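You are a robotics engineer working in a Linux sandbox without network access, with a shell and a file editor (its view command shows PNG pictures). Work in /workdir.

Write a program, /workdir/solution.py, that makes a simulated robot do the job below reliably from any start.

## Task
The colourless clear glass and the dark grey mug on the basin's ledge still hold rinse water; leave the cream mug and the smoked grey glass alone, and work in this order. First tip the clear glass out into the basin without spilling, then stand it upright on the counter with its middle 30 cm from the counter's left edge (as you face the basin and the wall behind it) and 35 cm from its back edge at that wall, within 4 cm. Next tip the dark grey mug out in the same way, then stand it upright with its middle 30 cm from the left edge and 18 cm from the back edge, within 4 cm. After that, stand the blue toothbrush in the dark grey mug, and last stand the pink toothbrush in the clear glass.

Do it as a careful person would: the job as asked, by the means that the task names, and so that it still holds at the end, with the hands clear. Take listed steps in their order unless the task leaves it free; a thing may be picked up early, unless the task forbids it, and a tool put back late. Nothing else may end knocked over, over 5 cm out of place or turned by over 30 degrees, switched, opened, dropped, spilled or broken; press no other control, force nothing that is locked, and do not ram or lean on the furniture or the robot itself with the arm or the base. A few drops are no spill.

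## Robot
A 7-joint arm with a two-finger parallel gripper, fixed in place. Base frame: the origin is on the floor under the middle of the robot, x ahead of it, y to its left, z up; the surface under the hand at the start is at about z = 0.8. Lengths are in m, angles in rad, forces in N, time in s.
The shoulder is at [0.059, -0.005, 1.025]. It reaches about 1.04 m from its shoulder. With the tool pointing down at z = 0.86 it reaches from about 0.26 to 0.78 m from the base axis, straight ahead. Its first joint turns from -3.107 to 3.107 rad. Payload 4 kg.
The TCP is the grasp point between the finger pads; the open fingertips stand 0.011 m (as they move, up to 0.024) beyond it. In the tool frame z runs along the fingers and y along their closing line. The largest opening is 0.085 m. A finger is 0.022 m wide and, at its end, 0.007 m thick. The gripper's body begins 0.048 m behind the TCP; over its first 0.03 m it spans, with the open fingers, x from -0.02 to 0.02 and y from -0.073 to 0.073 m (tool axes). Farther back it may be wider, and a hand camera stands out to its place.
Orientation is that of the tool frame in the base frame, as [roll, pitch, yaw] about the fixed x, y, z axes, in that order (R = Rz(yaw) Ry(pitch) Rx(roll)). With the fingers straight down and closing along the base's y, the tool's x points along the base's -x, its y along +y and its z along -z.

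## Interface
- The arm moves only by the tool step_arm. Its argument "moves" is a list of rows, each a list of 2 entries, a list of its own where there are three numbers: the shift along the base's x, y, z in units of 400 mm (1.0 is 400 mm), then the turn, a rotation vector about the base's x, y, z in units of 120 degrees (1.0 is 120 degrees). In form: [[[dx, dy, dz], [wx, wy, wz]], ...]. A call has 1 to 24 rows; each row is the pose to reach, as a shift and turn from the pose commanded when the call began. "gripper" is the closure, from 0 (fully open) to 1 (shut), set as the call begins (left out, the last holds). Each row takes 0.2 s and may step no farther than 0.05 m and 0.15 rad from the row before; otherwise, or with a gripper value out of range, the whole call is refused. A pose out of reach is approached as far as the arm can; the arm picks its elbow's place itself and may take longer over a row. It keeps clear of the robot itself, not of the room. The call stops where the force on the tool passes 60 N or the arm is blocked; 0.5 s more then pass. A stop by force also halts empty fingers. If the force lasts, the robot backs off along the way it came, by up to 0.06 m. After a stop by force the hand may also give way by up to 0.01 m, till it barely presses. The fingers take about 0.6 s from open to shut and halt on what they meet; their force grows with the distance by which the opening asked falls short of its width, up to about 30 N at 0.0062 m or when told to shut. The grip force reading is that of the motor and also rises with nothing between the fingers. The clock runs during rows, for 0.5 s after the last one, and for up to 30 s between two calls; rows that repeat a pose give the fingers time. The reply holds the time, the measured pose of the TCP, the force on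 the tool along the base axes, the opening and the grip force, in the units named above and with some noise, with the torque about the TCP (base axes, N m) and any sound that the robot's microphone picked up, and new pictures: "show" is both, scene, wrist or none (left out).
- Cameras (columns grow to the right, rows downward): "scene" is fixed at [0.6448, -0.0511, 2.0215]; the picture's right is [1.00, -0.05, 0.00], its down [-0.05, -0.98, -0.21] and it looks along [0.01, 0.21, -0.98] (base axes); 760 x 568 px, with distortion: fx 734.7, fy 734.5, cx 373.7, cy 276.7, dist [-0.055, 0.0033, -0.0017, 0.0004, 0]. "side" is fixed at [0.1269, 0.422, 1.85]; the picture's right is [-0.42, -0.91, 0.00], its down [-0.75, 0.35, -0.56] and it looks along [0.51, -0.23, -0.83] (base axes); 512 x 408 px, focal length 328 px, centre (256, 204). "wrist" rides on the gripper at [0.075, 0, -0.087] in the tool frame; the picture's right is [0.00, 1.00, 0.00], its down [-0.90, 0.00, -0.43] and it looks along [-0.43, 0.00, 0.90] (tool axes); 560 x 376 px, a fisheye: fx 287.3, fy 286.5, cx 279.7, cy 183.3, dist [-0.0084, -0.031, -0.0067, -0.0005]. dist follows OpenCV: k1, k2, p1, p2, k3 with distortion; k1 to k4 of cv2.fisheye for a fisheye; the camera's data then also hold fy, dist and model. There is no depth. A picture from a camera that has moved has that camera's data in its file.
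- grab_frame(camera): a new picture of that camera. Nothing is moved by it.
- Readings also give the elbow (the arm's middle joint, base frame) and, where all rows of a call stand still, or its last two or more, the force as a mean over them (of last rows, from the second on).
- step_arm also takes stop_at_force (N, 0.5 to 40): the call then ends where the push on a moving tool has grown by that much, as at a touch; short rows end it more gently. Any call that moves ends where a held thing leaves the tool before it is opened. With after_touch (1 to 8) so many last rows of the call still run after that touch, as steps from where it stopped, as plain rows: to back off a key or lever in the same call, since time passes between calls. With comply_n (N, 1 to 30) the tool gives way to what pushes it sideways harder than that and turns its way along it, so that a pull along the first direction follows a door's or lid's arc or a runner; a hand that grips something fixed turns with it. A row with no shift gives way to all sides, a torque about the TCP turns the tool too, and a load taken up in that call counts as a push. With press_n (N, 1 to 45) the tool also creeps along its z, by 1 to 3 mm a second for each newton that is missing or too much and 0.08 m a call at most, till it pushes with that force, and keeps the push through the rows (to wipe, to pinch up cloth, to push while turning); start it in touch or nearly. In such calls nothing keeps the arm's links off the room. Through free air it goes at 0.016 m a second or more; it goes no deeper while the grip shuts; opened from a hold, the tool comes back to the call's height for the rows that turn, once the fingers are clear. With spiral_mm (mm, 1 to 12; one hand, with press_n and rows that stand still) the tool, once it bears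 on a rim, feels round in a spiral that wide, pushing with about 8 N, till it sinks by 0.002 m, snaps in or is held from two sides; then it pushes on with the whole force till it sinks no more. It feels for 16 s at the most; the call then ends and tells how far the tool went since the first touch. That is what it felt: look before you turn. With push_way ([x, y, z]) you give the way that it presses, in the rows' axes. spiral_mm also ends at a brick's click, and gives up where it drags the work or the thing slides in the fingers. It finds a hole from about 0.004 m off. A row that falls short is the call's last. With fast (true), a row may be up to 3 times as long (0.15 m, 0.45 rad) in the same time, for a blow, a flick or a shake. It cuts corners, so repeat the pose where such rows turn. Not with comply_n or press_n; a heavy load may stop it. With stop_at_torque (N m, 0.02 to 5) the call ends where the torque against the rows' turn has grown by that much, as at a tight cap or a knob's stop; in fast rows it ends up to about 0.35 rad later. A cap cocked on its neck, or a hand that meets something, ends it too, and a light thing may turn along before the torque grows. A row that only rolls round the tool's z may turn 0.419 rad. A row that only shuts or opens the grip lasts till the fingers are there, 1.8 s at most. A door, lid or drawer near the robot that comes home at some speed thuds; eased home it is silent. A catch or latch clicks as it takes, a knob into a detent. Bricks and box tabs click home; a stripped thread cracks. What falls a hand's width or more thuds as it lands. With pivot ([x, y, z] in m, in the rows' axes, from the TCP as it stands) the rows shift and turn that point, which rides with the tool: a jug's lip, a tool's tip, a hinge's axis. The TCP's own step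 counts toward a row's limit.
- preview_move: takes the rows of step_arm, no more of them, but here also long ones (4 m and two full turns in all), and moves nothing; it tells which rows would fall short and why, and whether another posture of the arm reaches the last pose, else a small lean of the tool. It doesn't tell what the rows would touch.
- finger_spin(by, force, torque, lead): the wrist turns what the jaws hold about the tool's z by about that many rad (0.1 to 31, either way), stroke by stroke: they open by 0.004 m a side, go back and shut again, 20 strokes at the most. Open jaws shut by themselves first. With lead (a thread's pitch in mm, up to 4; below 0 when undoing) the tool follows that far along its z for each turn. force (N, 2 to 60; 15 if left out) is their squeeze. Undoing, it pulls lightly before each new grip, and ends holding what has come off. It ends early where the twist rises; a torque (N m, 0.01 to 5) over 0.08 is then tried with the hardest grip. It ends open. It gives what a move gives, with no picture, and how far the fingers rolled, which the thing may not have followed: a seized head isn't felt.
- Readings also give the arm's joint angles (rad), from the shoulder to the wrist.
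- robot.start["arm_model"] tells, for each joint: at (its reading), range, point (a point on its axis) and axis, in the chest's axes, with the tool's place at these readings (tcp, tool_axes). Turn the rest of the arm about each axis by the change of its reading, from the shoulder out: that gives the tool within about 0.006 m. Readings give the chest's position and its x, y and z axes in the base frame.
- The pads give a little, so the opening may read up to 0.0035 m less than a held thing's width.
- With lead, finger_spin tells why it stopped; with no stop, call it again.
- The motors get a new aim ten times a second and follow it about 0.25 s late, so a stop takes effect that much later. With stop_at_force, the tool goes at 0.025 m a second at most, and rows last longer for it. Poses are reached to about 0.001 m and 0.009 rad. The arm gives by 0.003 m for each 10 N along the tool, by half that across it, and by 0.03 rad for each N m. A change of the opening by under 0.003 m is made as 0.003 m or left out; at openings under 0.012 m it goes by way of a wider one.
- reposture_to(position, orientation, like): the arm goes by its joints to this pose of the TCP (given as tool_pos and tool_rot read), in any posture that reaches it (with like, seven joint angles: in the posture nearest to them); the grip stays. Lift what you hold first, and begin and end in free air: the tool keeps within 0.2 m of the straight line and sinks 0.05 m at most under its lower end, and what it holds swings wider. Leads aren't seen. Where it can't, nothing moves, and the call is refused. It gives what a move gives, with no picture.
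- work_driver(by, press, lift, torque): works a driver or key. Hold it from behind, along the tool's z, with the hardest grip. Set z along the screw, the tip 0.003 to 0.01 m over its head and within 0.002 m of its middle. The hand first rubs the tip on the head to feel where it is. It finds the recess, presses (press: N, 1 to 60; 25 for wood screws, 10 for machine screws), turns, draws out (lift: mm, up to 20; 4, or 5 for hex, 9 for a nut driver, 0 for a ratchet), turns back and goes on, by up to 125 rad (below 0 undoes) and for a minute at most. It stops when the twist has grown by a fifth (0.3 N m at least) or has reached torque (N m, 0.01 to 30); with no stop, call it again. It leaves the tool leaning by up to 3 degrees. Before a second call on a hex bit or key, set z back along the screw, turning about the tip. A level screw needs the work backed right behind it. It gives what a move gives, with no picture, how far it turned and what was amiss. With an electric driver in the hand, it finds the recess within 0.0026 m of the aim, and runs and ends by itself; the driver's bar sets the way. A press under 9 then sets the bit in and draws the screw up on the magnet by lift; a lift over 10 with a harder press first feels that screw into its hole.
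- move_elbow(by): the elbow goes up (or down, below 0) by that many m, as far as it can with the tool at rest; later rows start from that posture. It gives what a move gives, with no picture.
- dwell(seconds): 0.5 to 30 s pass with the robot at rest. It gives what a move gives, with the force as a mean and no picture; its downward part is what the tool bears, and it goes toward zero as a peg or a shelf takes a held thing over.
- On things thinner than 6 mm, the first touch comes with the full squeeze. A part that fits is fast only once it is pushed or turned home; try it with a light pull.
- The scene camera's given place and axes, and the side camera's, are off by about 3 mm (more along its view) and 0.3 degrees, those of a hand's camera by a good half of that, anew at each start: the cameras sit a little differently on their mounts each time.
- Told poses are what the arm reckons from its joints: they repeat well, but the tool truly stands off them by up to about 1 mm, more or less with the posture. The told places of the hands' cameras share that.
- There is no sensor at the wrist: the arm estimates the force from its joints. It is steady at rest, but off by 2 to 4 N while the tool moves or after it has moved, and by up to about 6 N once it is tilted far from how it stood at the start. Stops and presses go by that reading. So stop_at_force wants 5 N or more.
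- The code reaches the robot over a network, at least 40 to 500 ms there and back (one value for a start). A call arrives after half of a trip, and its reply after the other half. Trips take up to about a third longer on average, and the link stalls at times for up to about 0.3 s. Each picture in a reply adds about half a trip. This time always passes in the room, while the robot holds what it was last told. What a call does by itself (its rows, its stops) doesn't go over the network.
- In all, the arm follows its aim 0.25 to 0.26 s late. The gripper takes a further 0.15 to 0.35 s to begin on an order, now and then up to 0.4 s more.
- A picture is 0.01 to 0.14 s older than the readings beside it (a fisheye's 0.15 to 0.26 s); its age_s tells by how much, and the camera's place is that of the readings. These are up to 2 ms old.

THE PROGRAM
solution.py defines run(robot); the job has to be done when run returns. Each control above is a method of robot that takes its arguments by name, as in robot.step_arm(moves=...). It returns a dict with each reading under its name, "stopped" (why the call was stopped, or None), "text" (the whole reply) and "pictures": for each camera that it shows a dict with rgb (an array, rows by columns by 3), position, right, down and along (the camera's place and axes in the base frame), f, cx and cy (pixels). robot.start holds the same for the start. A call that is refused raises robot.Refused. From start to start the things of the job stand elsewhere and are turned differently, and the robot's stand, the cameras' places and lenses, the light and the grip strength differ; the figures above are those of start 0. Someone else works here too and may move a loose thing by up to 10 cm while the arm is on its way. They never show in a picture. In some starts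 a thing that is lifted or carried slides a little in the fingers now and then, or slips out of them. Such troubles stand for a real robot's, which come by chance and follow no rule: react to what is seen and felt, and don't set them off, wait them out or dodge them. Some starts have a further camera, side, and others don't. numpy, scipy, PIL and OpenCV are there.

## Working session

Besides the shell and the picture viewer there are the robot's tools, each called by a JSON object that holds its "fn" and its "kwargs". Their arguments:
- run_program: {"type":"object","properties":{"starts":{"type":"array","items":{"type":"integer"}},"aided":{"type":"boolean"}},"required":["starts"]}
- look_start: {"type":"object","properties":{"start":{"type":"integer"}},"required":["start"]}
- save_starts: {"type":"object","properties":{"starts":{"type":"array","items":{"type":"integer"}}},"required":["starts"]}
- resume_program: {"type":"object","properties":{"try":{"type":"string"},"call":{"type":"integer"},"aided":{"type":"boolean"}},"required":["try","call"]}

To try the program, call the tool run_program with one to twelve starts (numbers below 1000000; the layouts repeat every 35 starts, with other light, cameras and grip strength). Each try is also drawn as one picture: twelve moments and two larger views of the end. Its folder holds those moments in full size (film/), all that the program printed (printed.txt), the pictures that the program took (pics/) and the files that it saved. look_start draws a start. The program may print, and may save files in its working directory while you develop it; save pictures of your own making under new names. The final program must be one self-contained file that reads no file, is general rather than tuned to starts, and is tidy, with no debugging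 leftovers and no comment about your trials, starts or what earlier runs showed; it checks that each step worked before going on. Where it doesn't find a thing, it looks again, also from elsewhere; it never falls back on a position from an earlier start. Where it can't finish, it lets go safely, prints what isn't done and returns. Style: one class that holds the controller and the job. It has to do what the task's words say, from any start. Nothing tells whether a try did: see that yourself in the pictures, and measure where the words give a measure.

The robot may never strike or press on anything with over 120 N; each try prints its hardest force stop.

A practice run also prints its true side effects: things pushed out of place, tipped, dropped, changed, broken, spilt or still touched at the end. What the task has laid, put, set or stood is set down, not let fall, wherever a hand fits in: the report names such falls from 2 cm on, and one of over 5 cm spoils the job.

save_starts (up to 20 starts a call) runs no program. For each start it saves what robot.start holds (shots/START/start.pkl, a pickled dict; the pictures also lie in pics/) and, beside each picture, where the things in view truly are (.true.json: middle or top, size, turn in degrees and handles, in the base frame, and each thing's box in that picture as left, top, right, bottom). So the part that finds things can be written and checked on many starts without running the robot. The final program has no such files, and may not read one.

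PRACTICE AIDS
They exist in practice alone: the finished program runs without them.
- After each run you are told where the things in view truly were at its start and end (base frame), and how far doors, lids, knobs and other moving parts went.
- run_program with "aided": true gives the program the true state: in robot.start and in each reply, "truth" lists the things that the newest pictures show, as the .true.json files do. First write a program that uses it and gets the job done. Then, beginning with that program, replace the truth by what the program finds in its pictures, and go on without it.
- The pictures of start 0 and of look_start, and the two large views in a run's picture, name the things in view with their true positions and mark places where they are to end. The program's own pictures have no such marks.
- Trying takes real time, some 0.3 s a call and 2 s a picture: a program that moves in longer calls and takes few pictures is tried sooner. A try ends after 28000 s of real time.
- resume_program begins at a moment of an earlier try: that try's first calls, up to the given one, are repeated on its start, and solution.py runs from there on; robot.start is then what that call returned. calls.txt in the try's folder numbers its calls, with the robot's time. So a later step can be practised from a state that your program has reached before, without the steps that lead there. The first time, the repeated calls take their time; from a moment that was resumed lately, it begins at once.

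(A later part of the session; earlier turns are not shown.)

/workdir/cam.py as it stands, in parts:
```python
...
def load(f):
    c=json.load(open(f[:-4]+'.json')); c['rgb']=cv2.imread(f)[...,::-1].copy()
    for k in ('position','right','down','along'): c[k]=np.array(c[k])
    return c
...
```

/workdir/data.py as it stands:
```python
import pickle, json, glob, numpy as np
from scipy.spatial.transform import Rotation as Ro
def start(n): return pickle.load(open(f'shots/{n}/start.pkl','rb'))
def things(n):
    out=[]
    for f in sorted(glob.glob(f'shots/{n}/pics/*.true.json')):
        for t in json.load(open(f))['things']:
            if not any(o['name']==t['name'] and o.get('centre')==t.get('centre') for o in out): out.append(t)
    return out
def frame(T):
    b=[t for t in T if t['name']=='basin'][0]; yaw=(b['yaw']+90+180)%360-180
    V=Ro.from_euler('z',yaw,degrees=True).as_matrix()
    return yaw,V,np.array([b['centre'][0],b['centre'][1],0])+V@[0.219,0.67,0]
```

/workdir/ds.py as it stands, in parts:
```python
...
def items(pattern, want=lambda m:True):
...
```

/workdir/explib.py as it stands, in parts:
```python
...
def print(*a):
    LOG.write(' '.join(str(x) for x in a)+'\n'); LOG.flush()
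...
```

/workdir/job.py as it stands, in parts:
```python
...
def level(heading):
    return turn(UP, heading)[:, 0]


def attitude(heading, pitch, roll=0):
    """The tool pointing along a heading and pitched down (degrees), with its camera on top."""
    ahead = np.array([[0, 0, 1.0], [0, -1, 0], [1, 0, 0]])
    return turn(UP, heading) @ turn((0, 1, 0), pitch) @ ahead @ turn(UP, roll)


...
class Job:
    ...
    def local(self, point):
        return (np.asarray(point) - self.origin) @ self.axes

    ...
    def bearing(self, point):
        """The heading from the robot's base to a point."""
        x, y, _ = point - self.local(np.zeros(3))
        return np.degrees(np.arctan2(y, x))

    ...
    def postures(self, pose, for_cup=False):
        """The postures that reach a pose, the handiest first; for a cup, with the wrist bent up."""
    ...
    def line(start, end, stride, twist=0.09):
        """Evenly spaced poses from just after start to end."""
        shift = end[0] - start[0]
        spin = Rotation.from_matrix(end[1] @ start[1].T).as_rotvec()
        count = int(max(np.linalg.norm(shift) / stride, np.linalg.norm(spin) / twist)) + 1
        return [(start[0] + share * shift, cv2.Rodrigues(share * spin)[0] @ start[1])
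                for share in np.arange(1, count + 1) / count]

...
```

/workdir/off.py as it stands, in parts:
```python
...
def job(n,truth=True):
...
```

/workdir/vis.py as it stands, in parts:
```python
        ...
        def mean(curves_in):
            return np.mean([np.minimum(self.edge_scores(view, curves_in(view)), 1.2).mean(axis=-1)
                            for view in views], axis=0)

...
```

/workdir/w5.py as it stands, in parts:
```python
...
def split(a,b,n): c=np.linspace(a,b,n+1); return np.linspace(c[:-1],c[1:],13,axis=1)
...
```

```bash
cd /workdir && sed -n 790,1122p job.py
```

```text
                    - 0.004 * sum(abs(heading - other) < 7 for other in failed))
        return max((merit(heading, aside), heading, aside)
                   for heading in range(-45, 46, 3) for aside in asides)

    def choose_spots(self):
        """Stand the cups a little off their goals only if the hand needs that to pass the glass."""
        known = self.cups

        def spots(offset):
            return {GLASS: CUPS[GLASS]["goal"] + offset, MUG: CUPS[MUG]["goal"] - offset * (0, 1, 0)}

        def merit(offset):
            self.cups = {GLASS: spots(offset)[GLASS]}
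            return self.best_side(MUG, spots(offset)[MUG])[0] - 0.2 * np.linalg.norm(offset)

        self.spots = spots(max((length * level(heading) for length in (0, 0.007, 0.014, 0.02)
                                for heading in range(90, 271, 30)), key=merit))
        self.cups = known

    def take_cup(self, name, failed):
        """Grip a cup from the side, looking at it again on the way in; notes a heading that fails."""
        cup, foot = CUPS[name], self.cups[name]
        width = 2 * np.interp(cup["grip"], cup["heights"], cup["radii"])
        slack = (OPEN - width) / 2 - 0.003
        _, heading, aside = self.best_side(name, foot, (0.0, -0.4 * slack, 0.4 * slack), failed)
        way = self.cup_way(name, foot, heading, aside)
        failed.append(heading)
        self.grip(OPEN)
        if not self.swing(way[0], for_cup=True):
            return False
        for index in (1, 2):
            self.glide(way[index])
            seen = self.see_cup(name, [self.look()], foot)
            if seen is None or np.linalg.norm(seen - foot) > 0.015:
                break
            foot, way = seen, self.cup_way(name, seen, heading, aside)
        else:
            if self.glide(*way[2:], stride=0.005, stop_at_force=9):
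                self.grip(0)
                if abs(self.opening() - width) < 0.007:
                    position, rotation = self.pose()
                    self.held = name
                    self.load = (foot - position) @ rotation * (1, 0, 1), UP @ rotation
                    if name == MUG:
                        self.handle = 0 if self.handle is None else self.handle - heading
                    failed.pop()
                    return True
                self.grip(OPEN)
        self.glide(*[pose for pose in way[:0:-1] if pose[0][2] > self.pose()[0][2]], way[0], stride=0.012)
        return False

    def carry(self, *poses, **options):
        """Move with a cup in the hand, and make sure that it is still there."""
        reached = self.glide(*poses, **options)
        if self.opening() < 0.045:
            name, self.held = self.held, None
            raise RuntimeError(f"the {name} slipped out of the fingers")
        if not reached:
            raise RuntimeError(f"the arm was stopped while it carried the {self.held}")

    def lift_cup(self):
        """Lift the held cup above the basin's rim; from the ledge, away from the tap and the wall."""
        position, rotation = self.pose()
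        if position[2] < LEDGE:
            self.carry((position + (LEDGE - COUNTER + 0.04) * UP, rotation), stride=0.015)
        else:
            away = np.array([0, np.sign(position[1] - BASIN_MIDDLE), 0])
            self.carry((position + (-0.008, 0, 0.01) + 0.005 * away, rotation), stride=0.004)
            self.carry((position + (-0.03, 0, 0.018) + 0.022 * away, rotation), stride=0.007)

    def tip_out(self):
        """Roll the held cup over, its mouth low over the basin, let it drain and roll it back."""
        foot, axis = self.load
        cup = CUPS[self.held]
        mouth = foot + cup["heights"][-1] * axis
        heading = np.clip(self.bearing(np.r_[POUR_SPOT, 0]), -10, 10)
        way = []
        for share in np.linspace(0, 1, 23):
            rotation = attitude(heading, cup["pitch"] + share * (18 - cup["pitch"]), 135 * share)
            way.append((np.r_[POUR_SPOT, LEDGE + 0.115 - 0.057 * share] - rotation @ mouth, rotation))
        self.carry(way[0], stride=0.02)
        self.carry(*way[1:], stride=0.04)
        self.command("dwell", seconds=2)
        self.emptied.add(self.held)
        self.carry(*way[-2::-1], stride=0.04)

    def stand_cup(self):
        """Stand the held cup on its spot and draw the hand away."""
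        name, spot = self.held, self.spots[self.held]
        heading = self.best_side(name, spot)[1]
        way = self.cup_way(name, spot, heading)
        rotation = way[-1][1]
        position = spot - rotation @ self.load[0]
        above = position + (LEDGE - COUNTER + 0.05) * UP, rotation
        self.swing(above, for_cup=True)
        self.carry(above, (position + 0.02 * UP, rotation), stride=0.02)
        self.touch_down((position, rotation), beyond=0.02)
        self.grip(OPEN)
        self.held, self.cups[name] = None, spot
        if name == MUG:
            self.handle += heading
        self.shift(*[pose[0] - way[-1][0] for pose in way[-2:0:-1]], stride=0.012)

    def cup_in_place(self, name):
        return name in self.cups and np.linalg.norm(self.cups[name] - CUPS[name]["goal"]) < 0.031

    def settle_cup(self, name):
        """Tip a cup out if it holds water and stand it on its spot, until it is seen to stand there."""
        failed = []
        for _ in range(7):
            self.find_cup(name)
            if name in self.emptied and self.cup_in_place(name):
                return
            if self.take_cup(name, failed):
                self.lift_cup()
                if name not in self.emptied:
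                    self.tip_out()
                self.stand_cup()
        raise RuntimeError(f"the {name} does not stand on its spot")

    # ------------------------------------------------------------------ brushes

    def brush_grips(self, name):
        """Ways to pinch a brush that leave the hand room, the best first, as (pose, by the neck)."""
        middle, direction = self.brushes[name]
        down = unit(direction * direction[2] - UP)
        shut = self.hand_balls(0.01)
        grips = []
        for along, lean, roll, side in itertools.product(
                (0.032, 0.02, 0.044, 0.055, -0.01, -0.03, -0.05, -0.065, 0.075),
                (0, 12, -12, 24, -24, 36, -36, 48, -48), (0, 10, -10), (1, -1)):
            across = np.cross(down, direction)
            rotation = (turn(direction, roll) @ turn(across, -lean)
                        @ np.c_[side * direction, side * across, down])
            position = middle + along * direction - (self.fingertip(0.01) - 0.009) * rotation[:, 2]
            lowest = (position[2] + shut[:, :3] @ rotation[2] - shut[:, 3]).min()
            position = position + max(COUNTER + 0.0003 - lowest, 0) / rotation[2, 2] * rotation[:, 2]
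            way = [(position - back * rotation[:, 2], rotation) for back in (0, 0.02, 0.05, 0.09)]
            room = self.clearance(way, NARROW, without=name)
            by_neck = side == 1 and NECK[0] < along < NECK[1] and -13 < lean < 25 and roll == 0
            if room > 0.002 and self.spare_reach(way[0]) > 0:
                cost = (0.5 * max(0.015 - room, 0) / 0.005 + abs(lean) / 40 + abs(roll) / 12
                        + (abs(along - 0.032) / 0.04 if by_neck else 2.5 + (along > NECK[1])))
                grips.append((cost, way[0], by_neck))
        return [grip[1:] for grip in sorted(grips, key=lambda grip: grip[0])]

    def holds_brush(self):
        if self.held and not 0.004 < self.opening() < 0.022:
            self.brushes[self.held] = self.pose()[0] * (1, 1, 0) + COUNTER * UP, level(0)
            self.held = None
        return self.held is not None

    def take_brush(self, name, skip):
        """Pinch a brush, passing over the first ways; None if that failed, else whether by the neck."""
        grips = (grip for grip in self.brush_grips(name) if self.postures(grip[0]))
        (position, rotation), by_neck = next(itertools.islice(grips, skip, None), ((None, None), None))
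        if position is None:
            raise RuntimeError(f"there is no room for the hand at the {name}")
        inward = rotation[:, 2]
        self.grip(NARROW)
        if not (self.swing((position - 0.09 * inward + 0.06 * UP, rotation))
                and self.glide((position - 0.06 * inward, rotation), stride=0.02)
                and not self.brush_has_moved(name)):
            return None
        self.glide((position - 0.03 * inward, rotation), stride=0.015)
        self.glide((position, rotation), stride=0.004, stop_at_force=7)
        if np.linalg.norm(self.pose()[0] - position) > 0.005:
            return None
        self.grip(0)
        middle, direction = self.brushes[name]
        flat = np.array([1, 0, 1])
        self.held = name
        self.load = (middle - self.pose()[0]) @ rotation * flat, unit(direction @ rotation * flat)
        if not self.holds_brush():
            self.grip(NARROW)
            return None
        return by_neck

    def move_brush_clear(self):
        """Draw the held brush to where there is room round its neck, and lay it down."""
        name, (position, rotation) = self.held, self.pose()
        middle, direction = self.brushes[name]
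        spots = self.spots.values()

        def merit(offset):
            way = [(position + 0.012 * UP + share * offset, rotation) for share in np.linspace(0.1, 1, 8)]
            along = middle + offset + np.linspace(-BRUSH_END, BRUSH_END, 9)[:, None] * direction
            inside = min((along[:, 0] - COUNTER_FRONT).min(), -along[:, 1].max() - 0.06)
            room = min(self.room_distance(along[5:8] + 0.08 * UP, without=name).min(), inside,
                       min(np.linalg.norm(along - spot, axis=1).min() for spot in spots), 0.1)
            return (room + 10 * min(self.clearance(way, self.opening()) - 0.004, 0)
                    - 0.1 * np.linalg.norm(offset))

        offset = max((length * level(heading) for length in (0.05, 0.09, 0.13, 0.17)
                      for heading in range(0, 360, 15)), key=merit)
        self.shift(0.012 * UP, 0.012 * UP + offset, stride=0.012)
        self.lay_brush_down()

    def lay_brush_down(self):
        if self.holds_brush():
            position, rotation = self.pose()
            balls = self.hand_balls(self.opening())
            lowest = (position[2] + balls[:, :3] @ rotation[2] - balls[:, 3]).min()
            self.touch_down((position + (COUNTER - lowest - 0.002) * UP, rotation), beyond=0.001)
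            position, rotation = self.pose()
            self.brushes[self.held] = position + rotation @ self.load[0], rotation @ self.load[1]
            self.held = None
        self.grip(NARROW)

    def brush_pose(self, butt, heading, lean):
        """The tool's pose that puts the held brush's butt at a point, leaning along a heading."""
        middle, direction = self.load
        rotation = attitude(heading, lean - np.degrees(np.arctan2(direction[2], direction[0])))
        return butt - rotation @ (middle - BRUSH_END * direction), rotation

    def put_brush_in(self, home):
        """Carry the held brush round the basin to a cup and stand it in there, head up."""
        name, foot = self.held, self.cups[home]
        heading = self.bearing(foot)
        ahead, left = level(heading), level(heading + 90)
        inward, direction = self.pose()[1][:, 2], self.brushes[name][1]
        lift = (0.12 * direction,) if direction[2] > 0.5 else (-0.015 * inward, 0.025 * UP - 0.03 * inward)
        front = np.array([BASIN_FRONT - 0.14, foot[1], COUNTER + 0.08])
        before = self.brush_pose(foot - 0.22 * ahead + 0.07 * left + 0.115 * UP, heading, 32)
        if not (self.shift(*lift, stride=0.012) and self.swing((front, attitude(heading, 90)))
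                and self.swing(before) and self.holds_brush()):
            return
        if self.see_cup(home, [self.look()], foot) is None or not self.cup_in_place(home):
            return
        foot, rim, lean = self.cups[home], CUPS[home]["heights"][-1], 25
        above, entry, rest = (self.brush_pose(foot + offset, heading, lean) for offset in (
            (rim + 0.035) * UP, (rim + 0.012) * UP, (CUP_FLOOR + 0.004) * UP - 0.015 * ahead))
        if not self.glide(above) or self.cup_has_moved(home) or not self.glide(entry, stride=0.01):
            return
        self.glide(rest, stride=0.005, stop_at_force=6)
        position, rotation = self.pose()
        if position[2] < rest[0][2] + 0.015 and not self.cup_has_moved(home) and self.holds_brush():
            self.brushes[name] = position + rotation @ self.load[0], rotation @ self.load[1]
            self.grip(NARROW)
            self.held = None
            self.shift(-0.05 * rotation[:, 2], -0.09 * rotation[:, 2] + 0.06 * UP, stride=0.015)

    def put_brush_back(self):
        """Lay a brush that is still held down on the open counter."""
        if self.holds_brush():
            self.shift(max(LEDGE + 0.12 - self.pose()[0][2], 0) * UP)
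            spots = [np.array([BASIN_FRONT - back, y, COUNTER + 0.06])
                     for back in (0.11, 0.17) for y in (-0.2, -0.3, -0.4, -0.5)]
            poses = [(spot, self.brush_pose(spot, self.bearing(spot), 90)[1]) for spot in spots]
            poses.sort(key=lambda pose: -self.clearance([(pose[0] - 0.035 * UP, pose[1])], self.opening()))
            if not any(self.swing(pose) for pose in poses if self.is_handy(pose)):
                raise RuntimeError(f"there is no way to lay the {self.held} down")
            self.lay_brush_down()

    def brush_in_place(self, name):
        if name not in self.brushes or HOMES[name] not in self.cups:
            return False
        middle, direction = self.brushes[name]
        x, y, z = middle + np.mean(SLEEVE) * direction - self.cups[HOMES[name]]
        return np.hypot(x, y) < 0.035 and 0.03 < z < 0.1 and direction[2] > 0.5

    def settle_brush(self, name):
        """Put a brush into its cup, until it is seen to stand there."""
        home, misses = HOMES[name], 0
        for _ in range(10):
            self.find_brush(name)
            if self.brush_in_place(name):
                return
            by_neck = self.take_brush(name, skip=2 * (misses // 2))
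            if by_neck is None:
                misses += 1
            elif by_neck:
                self.put_brush_in(home)
            else:
                self.move_brush_clear()
            brought_back = self.holds_brush()
            self.let_go()
            if brought_back:
                self.settle_cup(home)
        raise RuntimeError(f"the {name} does not stand in the {home}")

    # ------------------------------------------------------------------ the job

    def find_things(self):
        self.locate_vanity()
        for name in HOMES:
            self.find_brush(name)
        self.find_cup(MUG)
        self.choose_spots()

    def check_all(self):
        """Look at everything once more, and put right what has been moved meanwhile."""
        for name, home in HOMES.items():
            self.settle_cup(home)
            self.settle_brush(name)

    def let_go(self):
        """Set down whatever is in the fingers, and lift the hand clear."""
        try:
            if self.held in CUPS:
                self.stand_cup()
            else:
                self.put_brush_back()
        except (RuntimeError, self.robot.Refused):
            if self.held:
                self.touch_down(self.pose(), beyond=0.3)
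                self.grip(OPEN)
                self.held = None
        self.rise()

    def attempt(self, step, *arguments):
        """Do a step, starting it anew after a trouble; False if it cannot be done."""
        for _ in range(3):
            try:
                step(*arguments)
                return True
            except (RuntimeError, self.robot.Refused) as trouble:
                print(f"Trouble: {trouble}")
                self.let_go()
        return False

    def work(self):
        steps = [("find the things", self.find_things)]
        steps += [(f"tip out the {name} and stand it on the counter", self.settle_cup, name) for name in CUPS]
        steps += [(f"stand the {name} in the {home}", self.settle_brush, name) for name, home in HOMES.items()]
        steps += [("check that everything is still in place", self.check_all)]
        while steps and self.attempt(*steps[0][1:]):
            steps.pop(0)
        print("Not done: " + "; ".join(step[0] for step in steps) if steps else "The job is done.")


def run(robot):
    Job(robot).work()
```

```bash
cd /workdir && cat dev.py && cat sm.sh
```

```text
# ===================== practice harness =====================
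np.set_printoptions(precision=4, suppress=True, linewidth=220)
LOG = open('log.txt', 'w')
def log(*a):
    LOG.write(' '.join(str(x) for x in a) + '\n'); LOG.flush()
import sys, traceback, time, pickle
META = open('meta.pkl', 'wb')
class Spy:
    def __init__(s, r): s.r = r; s.start = r.start; s.Refused = r.Refused; s.truth = r.start.get('truth', []); s.n = 0; s.job = None
    def __getattr__(s, name):
        def f(**k):
            s.n += 1
            who = [fr.name for fr in traceback.extract_stack()[:-1] if fr.name not in ('command', 'follow', 'hop', '<genexpr>', 'f', 'run', 'work', '<module>', '_run_code', '_run_module_as_main', 'settle_brush', 'attempt', 'look', '<listcomp>')][-3:]
            try: r = getattr(s.r, name)(**k)
            except s.Refused as e:
                log(s.n, who, name, 'REFUSED', str(e)[:150]); raise
            if name == 'grab_frame':
                s.truth = r.get('truth', []); log(s.n, '/'.join(who), 'pic', k['camera'])
                pickle.dump(dict(n=s.n, who=who, camera=k['camera'], pos=r['pictures'][k['camera']]['position'], truth=s.truth, state={a: s.job.state[a] for a in ('tool_pos', 'tool_rot', 'grip_width', 'joint angles')}, held=s.job.held, load=s.job.load, origin=s.job.origin, axes=s.job.axes, cups=dict(s.job.cups), brushes=dict(s.job.brushes)), META); META.flush()
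                return r
            if name == 'dwell' and k['seconds'] == 0.5: return r
            extra = [x[:90] for x in r['text'].split('\n') if not x.startswith(('time_s', 'tool_', 'wrist_f', 'ft_t', 'grip_w', 'grasp_f', 'joint', 'elbow', 'chest', 'mean'))]
            log(s.n, '/'.join(who), 't%.0f' % r['time_s'], np.round(s.job.local(r['tool_pos']), 3), 'F', np.round(r['wrist_force']).astype(int), 'w%.1f' % (1000 * r['grip_width']), 'q', np.round(r['joint angles'], 1), 'ez%.2f' % r['elbow'][2], extra or '')
            return r
        return f
class Aided(Job):
    def true_frame(self):
        b = [t for t in self.robot.start['truth'] if t['name'] == 'basin'][0]
        self.yaw = b['yaw'] + 90; V = turn(UP, self.yaw)
        return np.array([b['centre'][0], b['centre'][1], 0]) + V @ [0.219, 0.67, 0], V
    def true_cup(self, name):
        c = []
        for t in self.robot.truth:
            p = np.array(t.get('centre', [0, 0, 0]))
            if t['name'] == 'clear glass' == name: c.append(self.local([p[0], p[1], t['foot_top_z'][0]]))
            if t['name'] == 'mug' and name != 'clear glass' and t['size'][0] < 0.129:
                p = p - 0.019 * level(t['yaw']); p = self.local([p[0], p[1], t['foot_top_z'][0]])
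                if p[1] > -0.66: c.append(p); self.true_handle = (t['yaw'] - self.yaw + 180) % 360 - 180
        return c[0] if c else None
    def true_brush(self, name):
        B = [t for t in self.robot.truth if t['name'] == 'toothbrush']
        out = []
        for t in B:
            m = self.local(t['centre']); h = self.local(t['handles'][0]); d = unit(m - h); self.raw = (m, h)
            if t['tilt'] < 3: d = level(t['yaw'] - self.yaw); m = m * (1, 1, 0) + 0.8045 * UP
            out.append((m, d))
        if len(out) == 2: return out[name != 'blue toothbrush']
        if len(out) == 1:
            o = [n for n in HOMES if n != name][0]
            if o in self.brushes and np.linalg.norm(self.brushes[o][0] - out[0][0]) < 0.03: return None
            return out[0]
class Real(Aided):
    "the real program; logs what it sees beside the truth (if there is one)"
    def truly(self, f):
        if not self.robot.start.get('truth'): return None
        keep = self.origin, self.axes
        try: return f()
        finally: self.origin, self.axes = keep
    def locate_vanity(self):
        super().locate_vanity()
        if self.robot.start.get('truth'):
            O, V = self.true_frame(); c = np.array([-.3, -.45, 0])
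            log('   VANITY err', ((self.origin + self.axes @ c - O - V @ c) @ V * 1000)[:2].round(1), 'deg %.2f' % np.degrees(np.arctan2(*(V.T @ self.axes)[1::-1, 0])), 'cam', (self.camera_offset * 1000).round(1))
    def cup_fits(self, name, views, near, within):
        f = super().cup_fits(name, views, near, within); who = sys._getframe(1).f_code.co_name
        if who == 'is_clear_glass': self.rival = max([sc for _, sc in f], default=0)
        else: self.fits = sorted(f, key=lambda x: -x[1])[:3]
        if who == 'cup_has_moved': log('   MOVED?', ' '.join('%.2f@%.0f' % (sc, 1000 * np.linalg.norm(p - near)) for p, sc in self.fits))
        return f
    def see_cup(self, name, views, near, within=0.12):
        self.fits = []; self.rival = 0; r = super().see_cup(name, views, near, within)
        t = self.true_cup(name) if self.robot.truth else None
        e = lambda p: '?' if t is None else '%.0f' % (1000 * np.linalg.norm((p - t)[:2]))
        log('   CUP', name.split()[-1], sys._getframe(1).f_code.co_name, len(views), 'NONE' if r is None else '%s err %s' % (r.round(3), e(r)), '| fits', ' '.join('%.2f@%s' % (sc, e(p)) for p, sc in self.fits), 'rival %.2f' % self.rival if self.rival else '')
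        return r
    def see_handle(self, views):
        super().see_handle(views); log('   HANDLE', self.handle, getattr(self, 'true_handle', None))
    def brush_score(self, *a):
        sc = super().brush_score(*a); self.sc.append(round(float(sc), 2)); return sc
    def nearest_brush(self, p):
        B = [t for t in self.robot.truth if t['name'] == 'toothbrush']
        if not B: return None
        t = min(B, key=lambda t: np.linalg.norm(self.local(t['centre']) - p)); m, h = self.local(t['centre']), self.local(t['handles'][0])
        return m, unit(m - h), t['tilt']
    def see_brush(self, name, views):
        self.sc = []; r = super().see_brush(name, views); o = 'NONE'
        if r:
            m, d = self.brushes[name]; o = '%s %s' % (m.round(3), d.round(2)); t = self.nearest_brush(m)
            if t: o += ' err %s dir %s tilt %s' % ((1000 * (m - t[0])).round(), (d - t[1]).round(2), t[2])
        log('   BRUSH', name.split()[0], len(views), o, self.sc); return r
    def look(self, *a, **k):
        v = super().look(*a, **k)
        if self.held in HOMES and self.robot.truth:
            p, R = self.pose(); t = self.nearest_brush(p)
            if t: log('   HELD', (1000 * ((t[0] - p) @ R - self.load[0])).round(), (t[1] @ R - self.load[1]).round(2))
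        return v
    def let_go(self):
        if sys.exc_info()[0]: log('   TROUBLE', traceback.format_exc()[-500:])
        super().let_go()
def run(robot):
    spy = Spy(robot); job = spy.job = MODE(spy)
    try: job.work()
    except Exception: log(traceback.format_exc()); print(traceback.format_exc()[-400:])
    log('cpu', time.process_time())
#!/bin/bash
# summary of logs
for d in "$@"; do echo "== $d"; grep -E "^   |REFUSED|stopped|cpu|Error" $d/log.txt | grep -v "touch_down" | cut -c1-170; done
```

```bash
cd /workdir && ls runs runs/013* | head -40; grep -n -B6 -A40 -m1 "REFUSED" runs/013*/*13*/log.txt 2>/dev/null | cut -c1-220 || true
```

```text
runs:
003_start0
004_start0
005_start0
006_start10
006_start16
006_start2
006_start4
006_start5
006_start8
007_start1
007_start16
007_start3
008_start10
008_start12
008_start16
008_start17
008_start25
008_start28
008_start6
008_start8
009_start10
010_start10
010_start13
010_start14
010_start15
010_start16
010_start18
010_start2
010_start21
010_start30
010_start5
010_start7
010_start9
011_start12
012_start0
012_start13
013_start0
013_start10
013_start13
```

```bash
cd /workdir && grep -n -B8 -A42 -m1 "REFUSED" runs/013_start13/log.txt | cut -c1-200; grep -c REFUSED runs/013*/log.txt runs/012*/log.txt runs/010*/log.txt runs/008*/log.txt
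```

```text
144-   BRUSH blue 2 [-0.15  -0.293  0.882] [0.77 0.18 0.61] err [1. 5. 0.] dir [ 0.22  0.04 -0.21] tilt 50 [0.03, 1.13]
145-152 find_brush/look_at/swing t292 [-0.434 -0.298  0.984] F [1 0 0] w27.6 q [ 0.7  0.4 -0.   1.6  0.5  0.8 -0.8] ez1.41 
146-153 find_brush/look_at/swing t296 [-0.596 -0.37   0.988] F [1 0 0] w27.6 q [ 0.4 -0.  -0.1  2.2 -0.1  0.4  0.2] ez1.44 
147-155 find_brush/look_at pic wrist
148-156 find_brush/look_at/glide t299 [-0.65  -0.286  0.989] F [ 0 -2  0] w27.6 q [ 0.6  0.  -0.3  2.2  0.4  0.5 -0.6] ez1.45 
149-158 find_brush/look_at pic wrist
150-   BRUSH pink 2 NONE [0.31, 0.13]
151-159 find_brush/look_at/swing t304 [-0.74  -0.319  0.944] F [ 0 -2  0] w27.6 q [ 1.2  0.1 -0.2  2.2  0.6  0.9 -1.6] ez1.44 
152:160 ['find_brush', 'look_at', 'swing'] reposture_to REFUSED it found no way there; nothing moved
153-161 find_brush/look_at/swing t306 [-0.747 -0.321  0.976] F [0 0 1] w27.6 q [ 1.3  0.1 -0.2  2.2  0.7  1.  -1.9] ez1.44 
154-162 find_brush/look_at/swing t308 [-0.753 -0.322  0.993] F [0 1 1] w27.6 q [ 1.6  0.1 -0.1  2.2  0.8  1.2 -2.2] ez1.44 
155-163 ['find_brush', 'look_at', 'swing'] reposture_to REFUSED it found no way there; nothing moved
156-164 find_brush/look_at/swing t310 [-0.754 -0.319  1.034] F [0 0 0] w27.6 q [ 1.6 -0.  -0.1  2.2  0.8  1.2 -2.3] ez1.45 
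157-165 find_brush/look_at/swing t311 [-0.757 -0.316  1.034] F [1 0 2] w27.6 q [ 1.6  0.  -0.2  2.2  0.9  1.3 -2.4] ez1.44 
158-166 ['find_brush', 'look_at', 'swing'] reposture_to REFUSED it found no way there; nothing moved
159-167 ['find_brush', 'look_at', 'swing'] reposture_to REFUSED it found no way there; nothing moved
160-168 ['find_brush', 'look_at', 'swing'] reposture_to REFUSED it found no way there; nothing moved
161-169 ['find_brush', 'look_at', 'swing'] reposture_to REFUSED it found no way there; nothing moved
162-170 find_brush/look_at/swing t313 [-0.757 -0.315  1.04 ] F [ 0 -1  0] w27.6 q [ 1.6  0.  -0.2  2.2  0.9  1.3 -2.4] ez1.45 
163-171 find_brush/look_at/swing t314 [-0.758 -0.313  1.028] F [0 0 1] w27.6 q [ 1.8  0.1 -0.   2.2  0.9  1.3 -2.5] ez1.44 
164-172 ['find_brush', 'look_at', 'swing'] reposture_to REFUSED it found no way there; nothing moved
165-173 find_brush/look_at/swing t316 [-0.758 -0.315  1.053] F [0 0 1] w27.6 q [ 1.8 -0.  -0.   2.2  0.9  1.3 -2.5] ez1.44 
166-174 find_brush/look_at/swing t317 [-0.758 -0.313  1.043] F [ 0 -1  0] w27.6 q [ 1.8  0.  -0.   2.2  0.9  1.3 -2.5] ez1.45 
167-175 ['find_brush', 'look_at', 'swing'] reposture_to REFUSED it found no way there; nothing moved
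168-176 ['find_brush', 'look_at', 'swing'] reposture_to REFUSED it found no way there; nothing moved
169-177 find_brush/look_at/swing t319 [-0.754 -0.331  1.111] F [ 1  0 -1] w27.6 q [ 1.7 -0.3 -0.   2.2  0.9  1.2 -2.4] ez1.42 
170-178 ['find_brush', 'look_at', 'swing'] reposture_to REFUSED it found no way there; nothing moved
171-179 ['find_brush', 'look_at', 'swing'] reposture_to REFUSED it found no way there; nothing moved
172-180 ['find_brush', 'look_at', 'swing'] reposture_to REFUSED it found no way there; nothing moved
173-181 ['find_brush', 'look_at', 'swing'] reposture_to REFUSED it found no way there; nothing moved
174-182 find_brush/look_at/swing t323 [-0.955 -0.248  1.086] F [ 0 -1  0] w27.6 q [ 1.7 -0.4 -0.1  2.2  0.2  0.7 -1.8] ez1.41 
175-183 find_brush/look_at/swing t326 [-1.047 -0.164  1.21 ] F [-1 -1  0] w27.6 q [ 1.8 -0.4 -0.   2.2 -0.5  0.2 -1.1] ez1.41 
176-184 ['find_brush', 'look_at', 'swing'] reposture_to REFUSED it found no way there; nothing moved
177-185 find_brush/look_at/swing t329 [-0.935 -0.195  1.387] F [-1 -1 -1] w27.6 q [ 1.8 -0.6 -0.   2.2 -1.  -0.3 -0.6] ez1.36 
178-186 find_brush/look_at/swing t331 [-0.799 -0.182  1.254] F [-1 -2  1] w27.6 q [ 1.7 -0.4 -0.   2.2 -1.6 -0.7  0. ] ez1.41 
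179-187 ['find_brush', 'look_at', 'swing'] reposture_to REFUSED it found no way there; nothing moved
180-188 ['find_brush', 'look_at', 'swing'] reposture_to REFUSED it found no way there; nothing moved
181-189 find_brush/look_at/swing t333 [-0.772 -0.203  1.178] F [-1 -2  1] w27.6 q [ 1.7 -0.3 -0.1  2.3 -1.8 -0.9  0.2] ez1.43 
182-190 ['find_brush', 'look_at', 'swing'] reposture_to REFUSED it found no way there; nothing moved
183-191 ['find_brush', 'look_at', 'swing'] reposture_to REFUSED it found no way there; nothing moved
184-192 find_brush/look_at/swing t335 [-0.757 -0.262  1.193] F [-2  1  0] w27.6 q [ 1.6 -0.4 -0.1  2.3 -2.  -1.   0.4] ez1.41 
185-193 ['find_brush', 'look_at', 'swing'] reposture_to REFUSED it found no way there; nothing moved
186-194 find_brush/look_at/swing t337 [-0.749 -0.326  1.227] F [-1 -1  0] w27.6 q [ 1.6 -0.6 -0.1  2.2 -2.1 -1.1  0.5] ez1.36 
187-195 find_brush/look_at/swing t338 [-0.751 -0.314  1.156] F [ 0 -1  0] w27.6 q [ 1.6 -0.4 -0.2  2.2 -2.2 -1.2  0.6] ez1.41 
188-196 ['find_brush', 'look_at', 'swing'] reposture_to REFUSED it found no way there; nothing moved
189-197 find_brush/look_at/swing t341 [-0.808 -0.144  1.234] F [0 0 1] w27.6 q [ 1.6 -0.3 -0.2  2.2 -1.5 -0.7 -0. ] ez1.43 
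190-198 find_brush/look_at/swing t344 [-0.943 -0.073  1.177] F [-1  0  0] w27.6 q [ 1.6 -0.2 -0.1  2.3 -0.9 -0.2 -0.7] ez1.44 
191-199 find_brush/look_at/swing t347 [-0.99  -0.114  1.053] F [-2 -1  0] w27.6 q [ 1.5 -0.1 -0.1  2.3 -0.4  0.1 -1.1] ez1.44 
192-200 find_brush/look_at/swing t349 [-0.896 -0.238  0.939] F [-2  0  1] w27.6 q [ 1.4  0.  -0.2  2.3  0.3  0.6 -1.7] ez1.44 
193-201 find_brush/look_at/swing t352 [-0.711 -0.32   0.993] F [1 0 0] w27.6 q [ 1.5  0.2 -0.   2.3  1.   1.1 -2.3] ez1.44 
194-203 find_brush/look_at pic wrist
runs/013_start0/log.txt:0
runs/013_start10/log.txt:0
runs/013_start13/log.txt:20
runs/013_start16/log.txt:0
runs/012_start0/log.txt:20
runs/012_start13/log.txt:15
runs/010_start10/log.txt:0
runs/010_start13/log.txt:0
runs/010_start14/log.txt:0
runs/010_start15/log.txt:0
runs/010_start16/log.txt:0
runs/010_start18/log.txt:0
runs/010_start2/log.txt:0
runs/010_start21/log.txt:0
runs/010_start30/log.txt:0
runs/010_start5/log.txt:0
runs/010_start7/log.txt:0
runs/010_start9/log.txt:0
runs/008_start10/log.txt:10
runs/008_start12/log.txt:0
runs/008_start16/log.txt:0
runs/008_start17/log.txt:0
runs/008_start25/log.txt:0
runs/008_start28/log.txt:0
runs/008_start6/log.txt:0
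runs/008_start8/log.txt:0
```

```bash
cd /workdir && cat off.py; python3 - <<'E'
import pickle
s=pickle.load(open('shots/13/start.pkl','rb'))
print(s['arm_model']['range'])
E
for r in 012_start0 012_start13 008_start10; do echo == $r; grep -B1 "REFUSED" runs/$r/log.txt | grep -v REFUSED | grep -v '^--' | cut -c1-150 | head -8; done; echo; cat runs/013*/log.txt runs/012*/log.txt | grep -oE "^[0-9]+ [a-z_/]+ t[0-9]+ \[[^]]*\] .* q \[[^]]*\]" | python3 -c "
import sys,re,collections
c=collections.defaultdict(list)
for l in sys.stdin:
    who=l.split()[1]; q=[float(x) for x in l.split('q [')[1].strip().rstrip(']').split()]
    c[who].append(q[3])
for k,v in c.items():
    if max(v)>=2.1: print(k,max(v),len(v),sum(x>=2.2 for x in v))
"
```

```text
import os,time,numpy as np,importlib.util,types
from data import *
os.makedirs('/tmp/off',exist_ok=True); cwd=os.getcwd(); os.chdir('/tmp/off')
spec=importlib.util.spec_from_file_location('sol','/workdir/solution.py'); S=importlib.util.module_from_spec(spec); spec.loader.exec_module(S); os.chdir(cwd)
def job(n,truth=True):
    st=start(n); r=types.SimpleNamespace(start=st); j=S.Job(r); T=things(n); yaw,V,O=frame(T)
    if truth:
        j.origin,j.axes=O,V
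        for t in T:
            if t['name']=='clear glass': j.cups['clear glass']=j.local(t['centre'])*(1,1,0)+(0,0,.922)
            if t['name']=='mug':
                p=j.local(np.array(t['centre'])-0.019*S.level(t['yaw']))
                if p[1]>-0.66: j.cups['dark grey mug']=p*(1,1,0)+(0,0,.922); j.handle=t['yaw']-yaw
        for t,nm in zip([t for t in T if t['name']=='toothbrush'],S.HOMES):
            j.brushes[nm]=(j.local(t['centre'])*(1,1,0)+(0,0,.8045),S.level(t['yaw']-yaw))
    return j
[[-3.05433, 3.05433], [-2.19911, 2.19911], [-3.05433, 3.05433], [0.03491, 2.53073], [-3.05433, 3.05433], [-2.04204, 2.04204], [-3.05433, 3.05433]]
== 012_start0
297 find_brush/look_at/swing t515 [-0.705 -0.191  0.939] F [-1  2 -1] w28.5 q [ 1.6  0.6  0.   1.9  1.1  1.1 -2.3] ez1.37 
301 find_brush/look_at/swing t518 [-0.749 -0.219  1.047] F [-1  2 -1] w28.5 q [ 1.7  0.2 -0.   2.   1.1  1.1 -2.5] ez1.43 
303 find_brush/look_at/swing t520 [-0.767 -0.266  1.141] F [-2  2 -1] w28.5 q [ 1.7 -0.1 -0.1  2.1  1.1  1.1 -2.5] ez1.44 
306 find_brush/look_at/swing t522 [-0.782 -0.268  1.081] F [-1  0 -1] w28.5 q [ 1.7 -0.  -0.1  2.2  1.1  1.1 -2.6] ez1.44 
310 find_brush/look_at/swing t524 [-0.784 -0.299  1.143] F [-1  1 -2] w28.5 q [ 1.7 -0.3 -0.1  2.2  1.1  1.  -2.6] ez1.43 
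316 find_brush/look_at/swing t527 [-0.785 -0.341  1.197] F [-1  0 -1] w28.5 q [ 1.6 -0.5 -0.2  2.3  1.1  1.1 -2.7] ez1.40 
321 find_brush/look_at/swing t531 [-0.964 -0.298  1.119] F [-2  0 -1] w28.5 q [ 1.6 -0.5 -0.2  2.3  0.4  0.6 -1.9] ez1.39 
== 012_start13
247 find_brush/look_at/swing t465 [-0.621 -0.25   0.883] F [-1  0  1] w28.1 q [ 1.1  0.5  0.1  2.   0.6  0.7 -1.4] ez1.40 
250 find_brush/look_at/swing t469 [-0.702 -0.303  0.927] F [0 0 1] w28.1 q [ 1.5  0.3  0.1  2.2  0.9  0.9 -2.3] ez1.42 
253 find_brush/look_at/swing t472 [-0.711 -0.304  0.974] F [0 0 2] w28.1 q [ 1.6  0.2  0.   2.3  1.1  1.  -2.6] ez1.44 
256 find_brush/look_at/swing t475 [-0.713 -0.3    1.021] F [ 0 -1  2] w28.1 q [ 1.6  0.  -0.   2.4  1.1  1.1 -2.7] ez1.44 
259 find_brush/look_at/swing t478 [-0.714 -0.304  1.066] F [0 0 2] w28.1 q [ 1.6 -0.1 -0.1  2.4  1.1  1.1 -2.7] ez1.44 
263 find_brush/look_at/swing t481 [-0.716 -0.302  0.991] F [ 0 -1  2] w28.1 q [ 1.7  0.1  0.1  2.4  1.1  1.  -2.7] ez1.44 
266 find_brush/look_at/swing t484 [-0.717 -0.301  0.989] F [1 0 0] w28.1 q [ 1.7  0.2  0.1  2.4  1.1  1.  -2.7] ez1.44 
269 find_brush/look_at/swing t486 [-0.718 -0.298  1.015] F [ 0 -1  2] w28.1 q [ 1.7  0.   0.   2.4  1.1  1.  -2.7] ez1.44 
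== 008_start10
1 locate_vanity/survey/swing t6 [-0.648 -0.351  1.153] F [1 0 1] w85.1 q [-0.4 -0.1  0.3  1.7 -0.4  1.3 -0.7] ez1.44 
3 locate_vanity/survey/swing t9 [-0.642 -0.345  1.178] F [ 0  0 -1] w85.1 q [-0.5 -0.2  0.2  1.8 -0.5  1.1 -0.1] ez1.44 
10 locate_vanity/survey/swing t14 [-0.632 -0.356  1.179] F [1 0 0] w85.1 q [-0.8 -0.3  0.   2.  -0.7  1.   0.8] ez1.43 

locate_vanity/look_at/swing 2.2 18 5
find_brush/look_at/swing 2.4 176 105
find_brush/look_at/glide 2.5 67 21
find_cup/look_at/swing 2.4 145 14
find_cup/look_at/glide 2.3 73 8
tip_out/carry/glide 2.1 60 0
settle_cup/stand_cup/swing 2.2 26 2
stand_cup/carry/glide 2.2 13 3
stand_cup/touch_down/glide 2.2 13 2
settle_cup/stand_cup/grip 2.2 12 2
stand_cup/shift/glide 2.5 13 6
take_brush/grip 2.5 40 11
take_brush/swing 2.3 38 1
take_brush/glide 2.2 54 1
put_brush_in/shift/glide 2.3 27 5
put_brush_in/swing 2.4 52 10
put_brush_in/glide 2.1 36 0
put_brush_in/grip 2.1 12 0
lay_brush_down/touch_down/glide 2.2 3 2
rise/shift/glide 2.3 7 2
look_at/glide/arrived 2.5 1 1
put_brush_back/shift/glide 2.2 1 1
put_brush_back/lay_brush_down/grip 2.2 1 1
```

```bash
cd /workdir && cat > w30.py <<'E'
from off import *
import itertools
np.set_printoptions(precision=2,suppress=True,linewidth=200)
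for n in (13,0):
    j=job(n); m,d=j.brushes[S.PINK]; point=m+np.mean(S.SLEEVE)*d
    print(n,point,j.local(np.zeros(3)))
    dip,distance,aside=55,.3,-40
    heading=j.bearing(point)+aside
    for steeper,farther in itertools.product(range(0,60,8),(0,.04,.08)):
        R=S.attitude(heading,dip+steeper-20); eye=point-(distance+farther)*S.attitude(heading,dip+steeper)[:,2]
        poses=[(eye-R@S.WRIST_CAMERA+o*S.level(heading+90),R) for o in (-.05,.05)]
        way=poses[:1]+j.line(poses[0],poses[-1],.02)
        if all(map(j.is_handy,way)):
            P=j.postures(poses[0]); print(steeper,farther,poses[0][0],P[0] if P else None, j.postures(poses[1])[0] if j.postures(poses[1]) else None)
E
python3 w30.py
```

```text
13 [-0.57 -0.29  0.8 ] [-1.   -0.57  0.  ]
0 0.08 [-0.76 -0.32  1.  ] [ 1.84  0.25  0.02  2.25  0.91  1.29 -2.52] [ 1.75  0.42  0.02  1.96  0.94  1.31 -2.38]
8 0.04 [-0.72 -0.32  0.99] [ 1.58  0.16  0.01  2.26  0.95  1.1  -2.31] [ 1.55  0.35  0.02  1.98  0.93  1.13 -2.21]
8 0.08 [-0.73 -0.32  1.03] [ 1.65  0.09  0.01  2.19  0.87  1.23 -2.22] [ 1.6   0.3   0.01  1.91  0.87  1.24 -2.14]
16 0 [-0.68 -0.33  0.97] [ 1.31  0.14  0.01  2.24  0.92  0.9  -2.08] [ 1.35  0.33  0.01  1.96  0.86  0.97 -2.01]
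16 0.04 [-0.69 -0.33  1.01] [ 1.36  0.06  0.01  2.17  0.83  1.02 -1.97] [ 1.38  0.27  0.01  1.9   0.79  1.07 -1.93]
16 0.08 [-0.7  -0.33  1.05] [ 1.4  -0.    0.    2.09  0.76  1.15 -1.88] [ 1.42  0.22  0.01  1.83  0.75  1.18 -1.86]
24 0 [-0.65 -0.33  0.99] [ 1.1   0.09 -0.    2.13  0.7   0.85 -1.68] [ 1.19  0.3   0.    1.87  0.66  0.94 -1.7 ]
24 0.04 [-0.66 -0.33  1.03] [ 1.12  0.03 -0.01  2.06  0.63  0.97 -1.59] [ 1.21  0.24 -0.    1.8   0.62  1.05 -1.63]
24 0.08 [-0.67 -0.33  1.06] [ 1.14 -0.02 -0.01  1.97  0.59  1.1  -1.52] [ 1.22  0.2  -0.    1.72  0.58  1.16 -1.57]
32 0 [-0.63 -0.34  0.99] [ 0.89  0.11 -0.02  2.    0.46  0.87 -1.3 ] [ 1.02  0.31 -0.01  1.75  0.45  0.97 -1.4 ]
32 0.04 [-0.63 -0.34  1.03] [ 0.89  0.06 -0.02  1.92  0.42  0.99 -1.24] [ 1.03  0.27 -0.01  1.67  0.42  1.08 -1.34]
32 0.08 [-0.63 -0.34  1.07] [ 0.9   0.03 -0.02  1.82  0.39  1.11 -1.18] [ 1.03  0.24 -0.01  1.57  0.4   1.2  -1.29]
40 0 [-0.6  -0.34  1.  ] [ 0.76  0.18  0.03  1.86  0.24  0.95 -0.99] [ 0.92  0.35  0.04  1.61  0.24  1.05 -1.12]
40 0.04 [-0.6  -0.34  1.04] [ 0.75  0.14  0.02  1.76  0.22  1.08 -0.95] [ 0.9   0.33  0.03  1.52  0.23  1.17 -1.08]
40 0.08 [-0.59 -0.34  1.08] [ 0.74  0.12  0.02  1.65  0.21  1.2  -0.91] [ 0.89  0.31  0.03  1.41  0.22  1.28 -1.04]
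48 0 [-0.57 -0.34  1.  ] [ 0.62  0.27  0.02  1.69  0.09  1.09 -0.77] [ 0.78  0.44  0.02  1.45  0.09  1.18 -0.92]
48 0.04 [-0.56 -0.34  1.04] [ 0.61  0.26  0.02  1.58  0.08  1.21 -0.74] [ 0.76  0.43  0.02  1.34  0.09  1.3  -0.89]
48 0.08 [-0.55 -0.34  1.08] [ 0.59  0.25  0.01  1.46  0.08  1.33 -0.72] [ 0.75  0.43  0.02  1.21  0.09  1.42 -0.87]
56 0 [-0.55 -0.35  1.  ] [ 0.51  0.39  0.01  1.52 -0.02  1.25 -0.62] [ 0.67  0.55  0.02  1.27 -0.02  1.34 -0.78]
56 0.04 [-0.53 -0.35  1.04] [ 0.5   0.4   0.01  1.39 -0.01  1.37 -0.61] [ 0.65  0.55  0.01  1.13 -0.02  1.47 -0.76]
56 0.08 [-0.52 -0.35  1.07] [ 0.48  0.41  0.01  1.25 -0.01  1.5  -0.59] [ 0.63  0.58  0.01  0.97 -0.02  1.6  -0.74]
0 [-0.66 -0.25  0.8 ] [-1.   -0.62  0.  ]
0 0.08 [-0.84 -0.32  1.  ] [ 2.1   0.27  0.02  2.21  0.9   1.3  -2.51] [ 2.01  0.44  0.02  1.93  0.94  1.32 -2.37]
8 0.04 [-0.79 -0.32  0.99] [ 1.85  0.18  0.01  2.23  0.94  1.11 -2.31] [ 1.82  0.37  0.02  1.94  0.91  1.15 -2.21]
8 0.08 [-0.81 -0.32  1.03] [ 1.91  0.11  0.01  2.16  0.86  1.24 -2.23] [ 1.86  0.32  0.01  1.88  0.86  1.25 -2.14]
16 0 [-0.75 -0.31  0.97] [ 1.59  0.16  0.01  2.22  0.91  0.92 -2.09] [ 1.62  0.35  0.01  1.93  0.84  0.99 -2.02]
16 0.04 [-0.77 -0.31  1.01] [ 1.64  0.08  0.01  2.15  0.82  1.04 -1.98] [ 1.66  0.29  0.01  1.87  0.78  1.09 -1.94]
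16 0.08 [-0.78 -0.32  1.05] [ 1.68  0.02  0.    2.07  0.75  1.16 -1.9 ] [ 1.69  0.24  0.01  1.8   0.74  1.2  -1.87]
24 0 [-0.73 -0.31  0.99] [ 1.38  0.11 -0.    2.12  0.7   0.86 -1.71] [ 1.46  0.31  0.    1.84  0.66  0.96 -1.71]
24 0.04 [-0.74 -0.31  1.03] [ 1.41  0.05  0.    2.04  0.63  0.99 -1.62] [ 1.48  0.26 -0.    1.77  0.61  1.07 -1.65]
24 0.08 [-0.74 -0.31  1.06] [ 1.43 -0.   -0.01  1.95  0.59  1.11 -1.55] [ 1.5   0.22 -0.    1.69  0.58  1.18 -1.59]
32 0 [-0.7  -0.31  0.99] [ 1.18  0.13 -0.02  1.99  0.46  0.88 -1.34] [ 1.3   0.32 -0.01  1.73  0.45  0.99 -1.42]
32 0.04 [-0.7  -0.31  1.03] [ 1.18  0.08 -0.02  1.9   0.42  1.   -1.27] [ 1.31  0.28 -0.01  1.65  0.42  1.1  -1.36]
32 0.08 [-0.71 -0.31  1.07] [ 1.19  0.04 -0.02  1.81  0.39  1.13 -1.22] [ 1.31  0.25 -0.01  1.55  0.4   1.21 -1.31]
40 0 [-0.68 -0.3   1.  ] [ 1.05  0.18  0.03  1.85  0.24  0.96 -1.02] [ 1.19  0.37  0.04  1.59  0.24  1.06 -1.14]
40 0.04 [-0.67 -0.3   1.04] [ 1.04  0.15  0.02  1.75  0.23  1.08 -0.98] [ 1.18  0.34  0.03  1.5   0.23  1.18 -1.1 ]
40 0.08 [-0.67 -0.3   1.08] [ 1.03  0.13  0.02  1.64  0.21  1.21 -0.94] [ 1.17  0.32  0.03  1.39  0.22  1.3  -1.07]
48 0 [-0.65 -0.3   1.  ] [ 0.9   0.28  0.02  1.69  0.09  1.09 -0.8 ] [ 1.06  0.44  0.02  1.44  0.09  1.19 -0.94]
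48 0.04 [-0.64 -0.3   1.04] [ 0.89  0.26  0.02  1.58  0.08  1.21 -0.77] [ 1.04  0.43  0.02  1.32  0.09  1.31 -0.91]
48 0.08 [-0.63 -0.3   1.08] [ 0.87  0.26  0.01  1.46  0.08  1.34 -0.75] [ 1.02  0.44  0.02  1.2   0.09  1.43 -0.89]
56 0 [-0.62 -0.3   1.  ] [ 0.79  0.4   0.01  1.51 -0.02  1.25 -0.65] [ 0.94  0.55  0.02  1.26 -0.02  1.34 -0.8 ]
56 0.04 [-0.61 -0.29  1.04] [ 0.77  0.4   0.01  1.39 -0.01  1.37 -0.63] [ 0.92  0.56  0.01  1.12 -0.02  1.47 -0.78]
56 0.08 [-0.59 -0.29  1.07] [ 0.75  0.41  0.01  1.24 -0.01  1.5  -0.62] [ 0.9   0.58  0.01  0.96 -0.02  1.61 -0.77]
```

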